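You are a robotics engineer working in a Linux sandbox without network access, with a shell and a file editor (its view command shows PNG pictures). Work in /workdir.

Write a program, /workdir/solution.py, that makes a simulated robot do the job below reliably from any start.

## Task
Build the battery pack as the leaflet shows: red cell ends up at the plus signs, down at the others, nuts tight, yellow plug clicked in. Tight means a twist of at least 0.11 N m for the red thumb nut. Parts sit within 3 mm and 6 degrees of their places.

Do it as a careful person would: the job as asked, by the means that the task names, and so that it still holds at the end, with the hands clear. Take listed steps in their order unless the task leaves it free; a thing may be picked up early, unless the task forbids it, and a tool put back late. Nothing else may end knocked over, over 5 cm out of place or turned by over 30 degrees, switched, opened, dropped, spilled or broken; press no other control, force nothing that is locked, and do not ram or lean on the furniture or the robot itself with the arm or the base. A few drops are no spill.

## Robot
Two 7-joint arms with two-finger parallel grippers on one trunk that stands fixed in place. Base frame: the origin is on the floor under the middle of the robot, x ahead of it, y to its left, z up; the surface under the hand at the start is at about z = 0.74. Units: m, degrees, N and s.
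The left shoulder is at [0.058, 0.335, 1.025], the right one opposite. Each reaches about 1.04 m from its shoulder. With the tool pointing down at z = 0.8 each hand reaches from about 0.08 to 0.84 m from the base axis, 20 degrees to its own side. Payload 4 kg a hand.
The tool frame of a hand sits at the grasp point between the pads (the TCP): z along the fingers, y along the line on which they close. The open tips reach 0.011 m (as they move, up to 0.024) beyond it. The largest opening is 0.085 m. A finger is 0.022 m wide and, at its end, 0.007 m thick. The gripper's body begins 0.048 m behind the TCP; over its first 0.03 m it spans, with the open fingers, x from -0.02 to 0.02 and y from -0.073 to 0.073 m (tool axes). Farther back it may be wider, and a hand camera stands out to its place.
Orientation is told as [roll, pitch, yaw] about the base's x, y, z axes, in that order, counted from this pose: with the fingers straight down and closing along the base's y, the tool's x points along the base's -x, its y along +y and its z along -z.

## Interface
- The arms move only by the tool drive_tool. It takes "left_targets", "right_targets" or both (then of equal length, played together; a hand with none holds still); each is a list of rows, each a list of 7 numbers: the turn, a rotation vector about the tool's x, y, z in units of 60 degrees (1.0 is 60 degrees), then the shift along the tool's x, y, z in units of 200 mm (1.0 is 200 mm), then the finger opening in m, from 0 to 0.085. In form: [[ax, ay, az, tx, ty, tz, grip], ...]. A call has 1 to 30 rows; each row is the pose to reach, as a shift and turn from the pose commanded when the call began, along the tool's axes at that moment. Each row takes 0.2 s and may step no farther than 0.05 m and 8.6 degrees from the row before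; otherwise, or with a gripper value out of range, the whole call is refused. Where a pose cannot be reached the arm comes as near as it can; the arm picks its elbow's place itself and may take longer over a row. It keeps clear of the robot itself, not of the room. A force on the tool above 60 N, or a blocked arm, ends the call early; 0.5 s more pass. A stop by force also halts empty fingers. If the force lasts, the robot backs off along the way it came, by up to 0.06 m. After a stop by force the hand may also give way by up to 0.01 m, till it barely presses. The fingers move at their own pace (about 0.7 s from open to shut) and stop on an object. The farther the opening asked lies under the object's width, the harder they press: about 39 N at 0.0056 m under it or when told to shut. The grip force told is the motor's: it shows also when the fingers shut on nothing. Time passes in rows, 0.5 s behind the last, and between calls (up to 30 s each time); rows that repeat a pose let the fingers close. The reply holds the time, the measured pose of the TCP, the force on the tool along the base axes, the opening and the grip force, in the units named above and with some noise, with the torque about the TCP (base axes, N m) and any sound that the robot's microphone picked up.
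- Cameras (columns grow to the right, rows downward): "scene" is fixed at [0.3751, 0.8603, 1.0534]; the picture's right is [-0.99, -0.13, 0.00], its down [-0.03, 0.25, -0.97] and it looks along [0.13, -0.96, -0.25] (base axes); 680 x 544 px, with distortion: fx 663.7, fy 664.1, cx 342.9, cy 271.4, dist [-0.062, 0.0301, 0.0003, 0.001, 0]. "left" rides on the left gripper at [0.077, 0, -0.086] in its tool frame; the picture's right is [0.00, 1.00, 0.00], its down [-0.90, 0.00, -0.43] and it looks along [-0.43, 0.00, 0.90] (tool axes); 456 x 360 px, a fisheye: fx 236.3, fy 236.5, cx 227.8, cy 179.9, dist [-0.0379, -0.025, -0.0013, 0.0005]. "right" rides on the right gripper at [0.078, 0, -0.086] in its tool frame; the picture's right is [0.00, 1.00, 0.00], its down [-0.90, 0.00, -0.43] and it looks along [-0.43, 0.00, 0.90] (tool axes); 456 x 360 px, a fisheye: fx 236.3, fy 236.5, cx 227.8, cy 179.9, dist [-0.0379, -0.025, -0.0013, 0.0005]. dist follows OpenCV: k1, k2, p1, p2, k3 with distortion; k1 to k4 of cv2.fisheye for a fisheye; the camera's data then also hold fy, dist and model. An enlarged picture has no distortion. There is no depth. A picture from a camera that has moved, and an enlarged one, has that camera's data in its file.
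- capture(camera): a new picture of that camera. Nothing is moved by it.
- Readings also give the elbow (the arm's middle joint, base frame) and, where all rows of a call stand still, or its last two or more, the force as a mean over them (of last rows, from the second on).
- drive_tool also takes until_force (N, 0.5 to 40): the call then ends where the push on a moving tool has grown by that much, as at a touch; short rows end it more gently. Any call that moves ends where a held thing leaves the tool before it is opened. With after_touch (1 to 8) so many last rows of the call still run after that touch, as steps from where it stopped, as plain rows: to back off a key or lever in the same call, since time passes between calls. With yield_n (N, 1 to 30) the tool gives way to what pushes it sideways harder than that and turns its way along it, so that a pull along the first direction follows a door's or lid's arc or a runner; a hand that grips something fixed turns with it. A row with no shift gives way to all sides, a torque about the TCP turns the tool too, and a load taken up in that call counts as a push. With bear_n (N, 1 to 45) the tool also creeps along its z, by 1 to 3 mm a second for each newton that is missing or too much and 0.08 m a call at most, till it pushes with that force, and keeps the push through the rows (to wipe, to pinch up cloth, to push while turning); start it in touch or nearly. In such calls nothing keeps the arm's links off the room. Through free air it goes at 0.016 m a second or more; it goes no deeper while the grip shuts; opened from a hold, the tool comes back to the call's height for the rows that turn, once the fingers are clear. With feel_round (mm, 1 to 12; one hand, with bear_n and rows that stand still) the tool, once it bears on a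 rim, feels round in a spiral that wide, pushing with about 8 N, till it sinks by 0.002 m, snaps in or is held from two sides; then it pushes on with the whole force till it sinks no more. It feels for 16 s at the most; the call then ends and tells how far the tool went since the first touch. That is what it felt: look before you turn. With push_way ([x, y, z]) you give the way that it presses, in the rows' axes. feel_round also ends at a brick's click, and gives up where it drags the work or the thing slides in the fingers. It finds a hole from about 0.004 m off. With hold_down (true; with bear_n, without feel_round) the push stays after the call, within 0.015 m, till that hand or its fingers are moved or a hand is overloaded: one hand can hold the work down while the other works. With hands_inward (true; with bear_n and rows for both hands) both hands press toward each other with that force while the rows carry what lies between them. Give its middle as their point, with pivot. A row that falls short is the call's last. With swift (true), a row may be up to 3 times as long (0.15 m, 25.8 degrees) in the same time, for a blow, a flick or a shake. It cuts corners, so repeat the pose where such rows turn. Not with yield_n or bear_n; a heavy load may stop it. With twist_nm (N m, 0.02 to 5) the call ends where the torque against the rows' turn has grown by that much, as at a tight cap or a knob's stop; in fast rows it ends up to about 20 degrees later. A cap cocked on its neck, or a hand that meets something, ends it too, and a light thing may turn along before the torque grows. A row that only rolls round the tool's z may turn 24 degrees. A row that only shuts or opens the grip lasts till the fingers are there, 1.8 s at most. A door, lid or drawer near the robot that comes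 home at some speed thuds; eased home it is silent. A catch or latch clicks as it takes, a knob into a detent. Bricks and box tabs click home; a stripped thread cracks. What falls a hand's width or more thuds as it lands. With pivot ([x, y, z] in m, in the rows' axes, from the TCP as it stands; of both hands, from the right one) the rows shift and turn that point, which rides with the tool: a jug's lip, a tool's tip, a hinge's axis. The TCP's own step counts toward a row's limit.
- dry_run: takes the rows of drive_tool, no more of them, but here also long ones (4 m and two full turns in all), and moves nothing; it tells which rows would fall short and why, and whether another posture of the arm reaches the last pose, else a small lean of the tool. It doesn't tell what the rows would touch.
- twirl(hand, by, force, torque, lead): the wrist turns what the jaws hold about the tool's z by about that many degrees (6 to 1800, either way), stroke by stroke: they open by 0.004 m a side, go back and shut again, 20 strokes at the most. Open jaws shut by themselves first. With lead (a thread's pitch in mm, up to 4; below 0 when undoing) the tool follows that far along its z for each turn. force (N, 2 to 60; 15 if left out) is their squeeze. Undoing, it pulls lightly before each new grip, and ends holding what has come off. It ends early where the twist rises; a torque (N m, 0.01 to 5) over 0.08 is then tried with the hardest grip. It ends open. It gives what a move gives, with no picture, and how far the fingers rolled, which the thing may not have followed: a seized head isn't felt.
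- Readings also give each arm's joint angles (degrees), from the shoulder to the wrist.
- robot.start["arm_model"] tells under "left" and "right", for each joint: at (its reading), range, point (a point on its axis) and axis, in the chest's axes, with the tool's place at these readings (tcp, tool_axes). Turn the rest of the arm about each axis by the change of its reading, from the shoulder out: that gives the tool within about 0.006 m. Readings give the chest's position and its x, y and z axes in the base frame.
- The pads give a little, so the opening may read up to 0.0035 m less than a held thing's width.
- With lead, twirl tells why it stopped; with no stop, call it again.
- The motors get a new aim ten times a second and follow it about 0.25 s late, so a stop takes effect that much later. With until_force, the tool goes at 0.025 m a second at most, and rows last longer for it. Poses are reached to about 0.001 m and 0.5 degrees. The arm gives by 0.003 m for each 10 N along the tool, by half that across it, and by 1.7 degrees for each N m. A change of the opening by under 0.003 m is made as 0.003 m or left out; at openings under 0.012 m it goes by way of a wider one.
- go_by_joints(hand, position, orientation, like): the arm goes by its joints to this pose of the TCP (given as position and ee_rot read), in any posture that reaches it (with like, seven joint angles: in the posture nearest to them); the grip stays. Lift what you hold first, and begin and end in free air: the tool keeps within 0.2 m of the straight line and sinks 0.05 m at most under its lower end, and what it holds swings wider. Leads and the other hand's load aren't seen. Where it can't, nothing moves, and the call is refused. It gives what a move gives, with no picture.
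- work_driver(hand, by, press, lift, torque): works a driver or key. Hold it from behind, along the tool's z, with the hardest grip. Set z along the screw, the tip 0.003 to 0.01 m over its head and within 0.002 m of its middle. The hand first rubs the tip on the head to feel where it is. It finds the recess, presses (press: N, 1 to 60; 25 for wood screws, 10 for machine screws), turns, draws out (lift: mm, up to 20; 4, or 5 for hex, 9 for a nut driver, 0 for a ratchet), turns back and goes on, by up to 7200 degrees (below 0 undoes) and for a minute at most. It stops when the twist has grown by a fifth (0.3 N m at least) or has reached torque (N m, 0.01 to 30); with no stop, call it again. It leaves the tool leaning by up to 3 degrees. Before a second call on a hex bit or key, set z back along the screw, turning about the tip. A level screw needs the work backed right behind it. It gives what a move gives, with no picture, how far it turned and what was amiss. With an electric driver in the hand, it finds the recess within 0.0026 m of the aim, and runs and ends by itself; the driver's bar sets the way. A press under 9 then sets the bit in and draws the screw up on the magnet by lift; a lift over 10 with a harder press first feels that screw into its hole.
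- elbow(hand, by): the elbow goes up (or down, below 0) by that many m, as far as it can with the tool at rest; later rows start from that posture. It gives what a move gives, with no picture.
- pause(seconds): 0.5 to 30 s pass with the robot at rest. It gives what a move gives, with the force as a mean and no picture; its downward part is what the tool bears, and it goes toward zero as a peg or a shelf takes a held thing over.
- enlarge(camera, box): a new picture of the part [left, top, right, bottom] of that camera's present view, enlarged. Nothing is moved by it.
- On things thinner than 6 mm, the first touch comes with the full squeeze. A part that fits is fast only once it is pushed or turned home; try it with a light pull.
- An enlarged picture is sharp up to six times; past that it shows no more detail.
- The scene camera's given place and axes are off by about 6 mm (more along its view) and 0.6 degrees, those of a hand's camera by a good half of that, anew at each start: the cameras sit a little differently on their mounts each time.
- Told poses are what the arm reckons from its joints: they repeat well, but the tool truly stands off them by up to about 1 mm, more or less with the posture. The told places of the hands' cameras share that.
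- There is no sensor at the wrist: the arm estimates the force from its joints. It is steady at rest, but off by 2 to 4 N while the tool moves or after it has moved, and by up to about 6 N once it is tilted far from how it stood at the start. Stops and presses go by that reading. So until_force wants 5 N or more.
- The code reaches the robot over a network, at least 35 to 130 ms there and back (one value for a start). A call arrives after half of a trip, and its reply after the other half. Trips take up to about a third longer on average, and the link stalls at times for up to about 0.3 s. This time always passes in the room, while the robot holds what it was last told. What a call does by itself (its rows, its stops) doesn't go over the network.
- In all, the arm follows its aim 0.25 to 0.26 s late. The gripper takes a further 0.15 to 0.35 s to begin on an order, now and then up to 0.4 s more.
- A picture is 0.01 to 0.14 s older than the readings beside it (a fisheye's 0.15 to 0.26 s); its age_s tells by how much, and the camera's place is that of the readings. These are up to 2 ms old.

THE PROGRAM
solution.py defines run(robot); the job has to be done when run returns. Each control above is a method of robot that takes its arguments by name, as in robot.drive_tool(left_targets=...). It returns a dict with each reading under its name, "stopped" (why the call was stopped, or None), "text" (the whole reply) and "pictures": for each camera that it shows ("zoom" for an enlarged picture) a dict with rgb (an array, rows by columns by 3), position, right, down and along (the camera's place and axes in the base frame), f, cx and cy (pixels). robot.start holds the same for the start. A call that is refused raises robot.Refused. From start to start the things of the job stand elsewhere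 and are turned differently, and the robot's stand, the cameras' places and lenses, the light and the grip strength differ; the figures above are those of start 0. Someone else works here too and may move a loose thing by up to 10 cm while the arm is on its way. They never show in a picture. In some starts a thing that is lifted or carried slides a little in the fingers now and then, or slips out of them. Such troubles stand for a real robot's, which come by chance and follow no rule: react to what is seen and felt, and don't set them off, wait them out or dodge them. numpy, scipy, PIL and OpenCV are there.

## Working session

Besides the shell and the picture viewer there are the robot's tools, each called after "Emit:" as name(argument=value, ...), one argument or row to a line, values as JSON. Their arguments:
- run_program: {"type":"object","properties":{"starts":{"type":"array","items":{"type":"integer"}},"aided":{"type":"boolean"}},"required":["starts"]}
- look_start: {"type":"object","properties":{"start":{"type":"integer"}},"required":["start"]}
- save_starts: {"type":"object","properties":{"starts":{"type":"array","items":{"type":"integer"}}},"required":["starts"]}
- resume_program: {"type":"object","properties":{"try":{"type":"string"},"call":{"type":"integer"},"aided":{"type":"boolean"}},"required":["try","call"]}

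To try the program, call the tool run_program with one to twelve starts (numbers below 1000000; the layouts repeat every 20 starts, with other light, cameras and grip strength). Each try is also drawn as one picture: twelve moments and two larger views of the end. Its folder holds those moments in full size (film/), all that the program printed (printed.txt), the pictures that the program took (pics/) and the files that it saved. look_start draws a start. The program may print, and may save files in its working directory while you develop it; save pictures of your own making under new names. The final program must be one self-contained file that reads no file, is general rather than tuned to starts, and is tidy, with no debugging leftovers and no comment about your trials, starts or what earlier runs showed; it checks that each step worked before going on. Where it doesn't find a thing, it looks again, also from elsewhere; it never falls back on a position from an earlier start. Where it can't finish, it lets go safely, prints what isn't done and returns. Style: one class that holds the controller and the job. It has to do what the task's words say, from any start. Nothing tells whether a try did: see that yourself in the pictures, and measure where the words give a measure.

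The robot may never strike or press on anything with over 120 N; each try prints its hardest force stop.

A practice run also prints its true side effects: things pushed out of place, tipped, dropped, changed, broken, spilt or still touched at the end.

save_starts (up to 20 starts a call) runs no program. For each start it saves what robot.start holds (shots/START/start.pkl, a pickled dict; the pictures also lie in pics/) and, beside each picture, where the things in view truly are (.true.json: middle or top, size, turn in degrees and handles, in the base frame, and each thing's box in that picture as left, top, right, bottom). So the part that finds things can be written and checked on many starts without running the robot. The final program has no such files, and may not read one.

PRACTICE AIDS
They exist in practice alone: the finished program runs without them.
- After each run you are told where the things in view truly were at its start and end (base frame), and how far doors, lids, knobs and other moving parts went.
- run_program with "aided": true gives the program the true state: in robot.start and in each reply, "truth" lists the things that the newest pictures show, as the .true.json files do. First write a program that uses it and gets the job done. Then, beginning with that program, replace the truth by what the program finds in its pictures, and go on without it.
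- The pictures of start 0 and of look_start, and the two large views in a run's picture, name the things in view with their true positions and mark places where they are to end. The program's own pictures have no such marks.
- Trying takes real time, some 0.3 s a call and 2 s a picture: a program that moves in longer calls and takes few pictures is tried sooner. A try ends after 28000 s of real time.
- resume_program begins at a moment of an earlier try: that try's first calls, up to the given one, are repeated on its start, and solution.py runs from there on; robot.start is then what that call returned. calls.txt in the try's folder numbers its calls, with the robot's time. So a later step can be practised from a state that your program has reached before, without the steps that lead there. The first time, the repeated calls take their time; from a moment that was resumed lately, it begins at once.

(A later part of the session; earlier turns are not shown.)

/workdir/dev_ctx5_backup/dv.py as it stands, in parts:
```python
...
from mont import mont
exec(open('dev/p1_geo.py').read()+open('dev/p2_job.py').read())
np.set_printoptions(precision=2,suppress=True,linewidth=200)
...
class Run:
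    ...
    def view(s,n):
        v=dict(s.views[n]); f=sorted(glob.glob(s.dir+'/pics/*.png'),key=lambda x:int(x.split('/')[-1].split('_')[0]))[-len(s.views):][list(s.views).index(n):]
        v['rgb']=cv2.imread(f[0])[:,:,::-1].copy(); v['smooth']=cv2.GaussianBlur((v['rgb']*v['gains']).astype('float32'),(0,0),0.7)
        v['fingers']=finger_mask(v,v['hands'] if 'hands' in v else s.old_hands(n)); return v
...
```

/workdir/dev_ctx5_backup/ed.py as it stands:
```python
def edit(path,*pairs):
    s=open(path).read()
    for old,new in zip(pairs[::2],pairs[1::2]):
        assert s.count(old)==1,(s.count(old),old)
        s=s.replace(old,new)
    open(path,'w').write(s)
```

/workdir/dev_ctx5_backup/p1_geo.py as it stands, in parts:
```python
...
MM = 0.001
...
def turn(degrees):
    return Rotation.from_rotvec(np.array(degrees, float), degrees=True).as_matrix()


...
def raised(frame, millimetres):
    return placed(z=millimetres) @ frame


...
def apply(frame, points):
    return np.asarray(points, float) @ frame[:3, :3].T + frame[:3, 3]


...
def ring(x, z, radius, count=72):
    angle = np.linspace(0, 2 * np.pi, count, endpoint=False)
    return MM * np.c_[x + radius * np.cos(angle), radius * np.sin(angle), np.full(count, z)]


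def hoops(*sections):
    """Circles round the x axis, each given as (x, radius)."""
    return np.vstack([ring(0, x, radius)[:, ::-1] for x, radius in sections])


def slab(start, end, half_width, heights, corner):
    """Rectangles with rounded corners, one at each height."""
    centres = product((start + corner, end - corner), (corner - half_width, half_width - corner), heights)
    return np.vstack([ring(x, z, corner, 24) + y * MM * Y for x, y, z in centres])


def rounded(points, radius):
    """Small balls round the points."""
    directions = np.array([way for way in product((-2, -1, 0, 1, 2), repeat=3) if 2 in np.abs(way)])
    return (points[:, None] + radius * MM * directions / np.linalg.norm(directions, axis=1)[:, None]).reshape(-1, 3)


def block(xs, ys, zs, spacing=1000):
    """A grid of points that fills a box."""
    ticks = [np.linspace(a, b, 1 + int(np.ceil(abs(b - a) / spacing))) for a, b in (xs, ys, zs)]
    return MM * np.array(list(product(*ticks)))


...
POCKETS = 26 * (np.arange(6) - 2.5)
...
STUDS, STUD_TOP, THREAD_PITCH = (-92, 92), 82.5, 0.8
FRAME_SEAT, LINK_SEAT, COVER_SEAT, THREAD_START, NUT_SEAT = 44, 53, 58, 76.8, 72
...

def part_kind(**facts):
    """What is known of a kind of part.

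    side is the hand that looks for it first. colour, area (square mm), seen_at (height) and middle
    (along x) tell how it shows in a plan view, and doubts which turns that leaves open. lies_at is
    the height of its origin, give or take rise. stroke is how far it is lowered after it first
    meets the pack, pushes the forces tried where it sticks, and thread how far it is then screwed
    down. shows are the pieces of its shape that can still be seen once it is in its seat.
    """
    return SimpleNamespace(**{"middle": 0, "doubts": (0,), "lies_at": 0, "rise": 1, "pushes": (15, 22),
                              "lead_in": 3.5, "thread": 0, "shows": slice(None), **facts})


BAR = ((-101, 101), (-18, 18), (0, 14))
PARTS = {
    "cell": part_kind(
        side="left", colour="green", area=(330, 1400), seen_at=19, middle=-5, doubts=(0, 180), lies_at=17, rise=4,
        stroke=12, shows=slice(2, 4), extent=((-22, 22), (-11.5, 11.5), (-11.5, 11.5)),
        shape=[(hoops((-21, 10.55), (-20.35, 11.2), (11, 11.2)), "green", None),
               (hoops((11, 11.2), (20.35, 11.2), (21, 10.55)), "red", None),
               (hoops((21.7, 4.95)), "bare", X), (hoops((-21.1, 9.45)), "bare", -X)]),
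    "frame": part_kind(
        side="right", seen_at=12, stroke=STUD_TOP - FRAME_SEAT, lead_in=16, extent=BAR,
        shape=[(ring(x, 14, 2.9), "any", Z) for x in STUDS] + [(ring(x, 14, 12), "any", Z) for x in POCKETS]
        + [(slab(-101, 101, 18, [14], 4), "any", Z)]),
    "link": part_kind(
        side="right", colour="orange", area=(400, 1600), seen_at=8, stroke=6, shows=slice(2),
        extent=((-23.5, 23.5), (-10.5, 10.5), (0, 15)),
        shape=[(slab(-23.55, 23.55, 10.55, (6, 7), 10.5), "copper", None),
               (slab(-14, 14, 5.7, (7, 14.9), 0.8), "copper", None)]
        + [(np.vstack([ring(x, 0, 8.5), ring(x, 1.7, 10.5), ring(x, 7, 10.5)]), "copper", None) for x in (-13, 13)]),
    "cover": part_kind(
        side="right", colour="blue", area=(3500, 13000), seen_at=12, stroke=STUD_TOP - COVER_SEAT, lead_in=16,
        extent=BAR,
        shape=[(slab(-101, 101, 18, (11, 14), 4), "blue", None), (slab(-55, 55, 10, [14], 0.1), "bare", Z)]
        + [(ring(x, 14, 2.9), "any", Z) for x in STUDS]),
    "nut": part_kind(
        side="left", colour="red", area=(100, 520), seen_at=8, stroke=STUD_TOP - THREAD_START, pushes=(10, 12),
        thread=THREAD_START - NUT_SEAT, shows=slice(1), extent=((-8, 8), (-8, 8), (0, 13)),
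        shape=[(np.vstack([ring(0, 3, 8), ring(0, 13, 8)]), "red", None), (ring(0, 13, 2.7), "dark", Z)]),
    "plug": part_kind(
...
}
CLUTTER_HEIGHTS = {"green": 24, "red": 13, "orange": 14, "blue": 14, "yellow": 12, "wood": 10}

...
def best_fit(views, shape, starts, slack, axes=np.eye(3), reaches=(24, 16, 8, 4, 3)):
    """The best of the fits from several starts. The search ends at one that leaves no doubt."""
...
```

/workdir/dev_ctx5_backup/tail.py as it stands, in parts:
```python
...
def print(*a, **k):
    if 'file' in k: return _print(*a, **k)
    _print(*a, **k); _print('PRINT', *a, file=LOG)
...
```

View /workdir/dev/m.png

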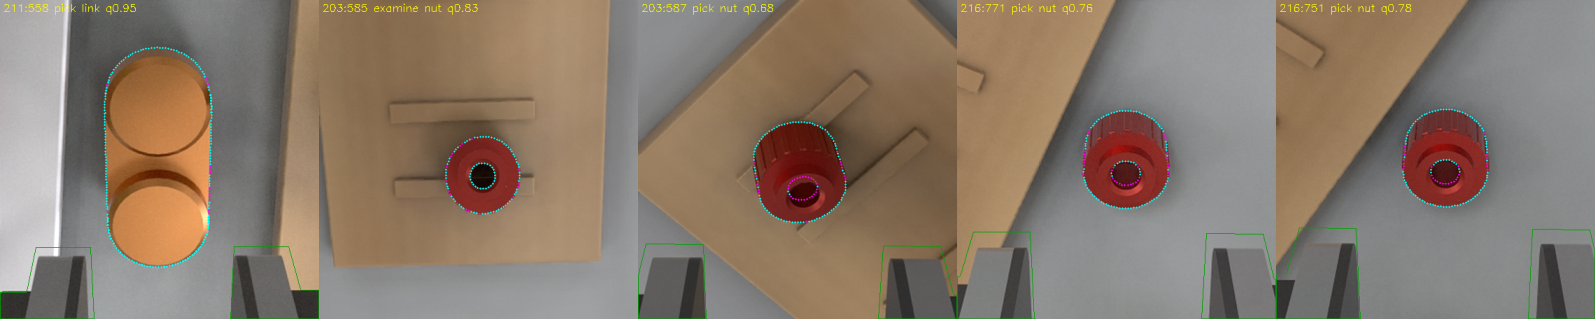

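```bash
cd /workdir && cat > dev/e1.py <<'EOF'
import sys; sys.path.insert(0,'dev')
from ed import edit
s=open('dev/p1_geo.py').read()
a=s.index('def part_kind('); b=s.index('CLUTTER_HEIGHTS =')
s=s[:a]+'''def part_kind(**facts):
    """What is known of a kind of part.

    side is the hand that looks for it first. colour, area (square mm), seen_at (height) and middle
    (along x) tell how it shows in a plan view, and doubts which turns that leaves open. lies_at is
    the height of its origin, give or take rise.

    stroke is how far it is lowered after it first meets the pack, lead_in the part of that in which
    it can catch on a rim, pushes the forces tried where it sticks, and thread how far it is then
    screwed down. shows is what can still be seen of its shape once it is in its seat.

    rolls are the turns about x that leave it the same, and stances the other ways in which it can
    come to rest. face is a patch that looks plain only while it is the right way up. pinches give
    the middle, closing line and width of the places by which it can be taken however it lies.
    """
    return SimpleNamespace(**{"middle": 0, "doubts": (0,), "lies_at": 0, "rise": 1, "lead_in": 3.5, "pushes": (15, 22),
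                              "thread": 0, "shows": facts["shape"], "rolls": (0,), "face": None, **facts})


CELL_ENDS = [(hoops((21.7, 4.95)), "bare", X), (hoops((-21.1, 9.45)), "bare", -X)]
LINK_TOP = [(slab(-23.55, 23.55, 10.55, (6, 7), 10.5), "copper", None),
            (slab(-14, 14, 5.7, (7, 14.9), 0.8), "copper", None)]
NUT_HOLE = (ring(0, 13, 2.7), "dark", Z)
STUD_HOLES = [(ring(x, 14, 2.9), "any", Z) for x in STUDS]
BAR = {"side": "right", "seen_at": 12, "lead_in": 16, "extent": ((-101, 101), (-18, 18), (0, 14)),
       "pinches": [((x, 0, 9), Y, 36) for x in (0, -30, 30, -60, 60)]}
PARTS = {
    "cell": part_kind(
        side="left", colour="green", area=(330, 1400), seen_at=19, middle=-5, doubts=(0, 180), lies_at=17, rise=4,
        stroke=12, extent=((-22, 22), (-11.5, 11.5), (-11.5, 11.5)), shows=CELL_ENDS,
        shape=[(hoops((-21, 10.55), (-20.35, 11.2), (11, 11.2)), "green", None),
               (hoops((11, 11.2), (20.35, 11.2), (21, 10.55)), "red", None)] + CELL_ENDS,
        rolls=range(0, 360, 15), stances=(90 * Y, -90 * Y, 40 * Y, -40 * Y),
        pinches=[((0, 0, 0), turn(roll * X) @ Y, 22.8) for roll in range(0, 180, 30)] + [((0, 0, 0), X, 43)]),
    "frame": part_kind(
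        **BAR, stroke=STUD_TOP - FRAME_SEAT, stances=(30 * X,),
        shape=STUD_HOLES + [(ring(x, 14, 12), "any", Z) for x in POCKETS] + [(slab(-101, 101, 18, [14], 4), "any", Z)]),
    "link": part_kind(
        side="right", colour="orange", area=(400, 1600), seen_at=8, stroke=6,
        extent=((-23.5, 23.5), (-10.5, 10.5), (0, 15)), shows=LINK_TOP,
        shape=LINK_TOP + [(np.vstack([ring(x, 0, 8.5), ring(x, 1.7, 10.5), ring(x, 7, 10.5)]), "copper", None)
                          for x in (-13, 13)],
        stances=(118 * X, 90 * X), face=block((-12, 12), (-3.5, 3.5), (15, 15), 0.7),
        pinches=[((0, 0, 5), X, 47), ((0, 0, 5), Y, 21)]),
    "cover": part_kind(
        **BAR, colour="blue", area=(3500, 13000), stroke=STUD_TOP - COVER_SEAT, stances=(30 * X, 180 * X),
        shape=[(slab(-101, 101, 18, (11, 14), 4), "blue", None), (slab(-55, 55, 10, [14], 0.1), "bare", Z)]
        + STUD_HOLES),
    "nut": part_kind(
        side="left", colour="red", area=(100, 520), seen_at=8, stroke=STUD_TOP - THREAD_START, pushes=(10, 12),
        thread=THREAD_START - NUT_SEAT, extent=((-8, 8), (-8, 8), (0, 13)),
        shows=[NUT_HOLE, (ring(0, 13, 7.9), "any", Z)],
        shape=[(np.vstack([ring(0, 3, 8), ring(0, 13, 8)]), "red", None), NUT_HOLE,
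               (np.vstack([ring(0, 0, 5.2), ring(0, 3, 5.2)]), "red", None)],
        stances=(90 * X,), face=np.vstack([ring(0, 13, radius) for radius in (3.8, 4.4, 5, 5.6, 6.2)]),
        pinches=[((0, 0, 8), turn(yaw * Z) @ Y, 16) for yaw in range(0, 180, 30)] + [((0, 0, 6.5), Z, 13)]),
    "plug": part_kind(
        side="left", colour="yellow", area=(280, 1200), seen_at=6, middle=5, doubts=range(0, 360, 45), lies_at=6,
        rise=2, stroke=12, pushes=(25, 35, 45, 45), extent=((-12, 27), (-10, 10), (-6, 6)), shows=PLUG_TOP,
        shape=PLUG_TOP + [(np.vstack([block((-11.2, 0), (-8, 8), (-4, 4)),
                                      block((-12, -12), (-7.2, 7.2), (-3.2, 3.2))]), "yellow", None)],
        rolls=(0, 180), stances=(90 * X, -90 * Y),
        pinches=[((10, 0, 0), Y, 20), ((10, 0, 0), Z, 12), ((7.5, 0, 0), X, 39)]),
}
'''.replace('NUT_HOLE = (','''PLUG_TOP = [(rounded(block((1.6, 18.4), (-8.4, 8.4), (-4.4, 4.4)), 1.6), "yellow", None),
            (rounded(ring(20.65, 0, 4.85, 24), 1.55), "red", None)]
NUT_HOLE = (''')+s[b:]
open('dev/p1_geo.py','w').write(s)
EOF
python3 dev/e1.py; cat > dev/t9.py <<'EOF'
import sys; sys.path.insert(0,'dev')
from dv import *
for d in sorted(glob.glob('runs/012_*')):
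    s=d[-3:]; r=Run('012:'+s); out=[]
    for b in r.fits:
        if b[0]=='find_at_seat' and b[1]=='nut':
            V=[r.view(n) for n in b[2]]; goal=b[4]
            T,q=best_fit(V,PARTS['nut'].shows,(raised(goal,a) for a in (0,4,8,12)),(1,1,3,1.5,1.5,2),reaches=(16,8,4,3))
            out.append('%d q%.2f %s'%(b[2][0],q,((apply(T,13*MM*Z)-apply(goal,13*MM*Z))/MM).round(1)))
    print(s,*out[:5])
EOF
python3 dev/t9.py
```

```text
201 552 q0.95 [1.2 0.5 1.5] 554 q0.87 [1.1 1.  2.5]
202 567 q0.91 [ 0.1 -0.9  2.1] 569 q0.85 [-0.4 -0.3  3.5] 616 q0.90 [-1.2  0.5  2.3] 618 q0.86 [-0.4 -0.1  2.9]
203 578 q0.95 [-0.7 -0.3  0.7]
204 658 q0.94 [-1.3 -0.1  3.8] 660 q0.83 [ 0.1 -0.6  4.5] 662 q0.84 [ 0.1 -0.7  4.4] 671 q0.92 [-1.1 -0.8  3.6] 673 q0.84 [-0.3 -0.6  4.6]
205
207 536 q0.93 [ 0.4 -1.6  3.6] 538 q0.79 [-0.4 -0.6  4.7] 540 q0.81 [-0.4 -0.6  4.9] 549 q0.89 [-1.6 -0.7  3.3] 551 q0.81 [-0.9 -0.5  4.3]
208 528 q0.93 [ 0.4 -0.2  2.3] 584 q0.94 [-1.6  0.2  2.8] 587 q0.86 [0.  1.4 3.8]
209 542 q0.95 [ 1.2 -0.3  1.2] 643 q0.92 [-1.1 -0.2  1.4]
211
214 555 q0.97 [ 0.6 -0.5  1.8] 557 q0.87 [-0.1 -0.1  3.5]
216
217 518 q0.96 [1.1 0.1 1.9] 520 q0.85 [0.2 0.6 3.4]
```

```bash
cd /workdir && sed -i 's/(ring(0, 13, 7.9), "any", Z)/(ring(0, 13, 8.06), "any", Z)/' dev/p1_geo.py && python3 dev/t9.py
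```

```text
201 552 q0.94 [ 0.6  1.5 -0.8] 554 q0.88 [ 1.1  1.4 -0.4]
202 567 q0.95 [-0.6  0.2 -0.5] 569 q0.85 [-0.5  0.2  0.4] 616 q0.95 [ 0.2  0.4 -0.2] 618 q0.87 [-0.4  0.4 -0.2]
203 578 q0.95 [-0.4  1.2 -2. ]
204 658 q0.93 [ 0.1 -0.1  1.2] 660 q0.83 [-0.  -0.1  1.3] 662 q0.82 [ 0.  -0.1  1.2] 671 q0.91 [-0.2  0.1  1.2] 673 q0.82 [-0.4 -0.1  1.4]
205
207 536 q0.94 [-0.4 -0.5  1.1] 538 q0.80 [-0.3 -0.1  2. ] 540 q0.83 [-0.3 -0.1  1.9] 549 q0.89 [-0.8  0.3  0.9] 551 q0.80 [-0.8 -0.1  1.4]
208 528 q0.92 [-0.8  0.5 -0.1] 584 q0.95 [-0.3  0.8  0.3] 587 q0.85 [-0.   0.8  0.6]
209 542 q0.95 [ 0.3  0.6 -1.3] 643 q0.94 [-0.8  0.8 -0.7]
211
214 555 q0.95 [-0.2  0.6 -0.7] 557 q0.88 [-0.   0.5  0.5]
216
217 518 q0.96 [ 0.1  1.1 -0.7] 520 q0.85 [0.2 1.1 0.3]
```

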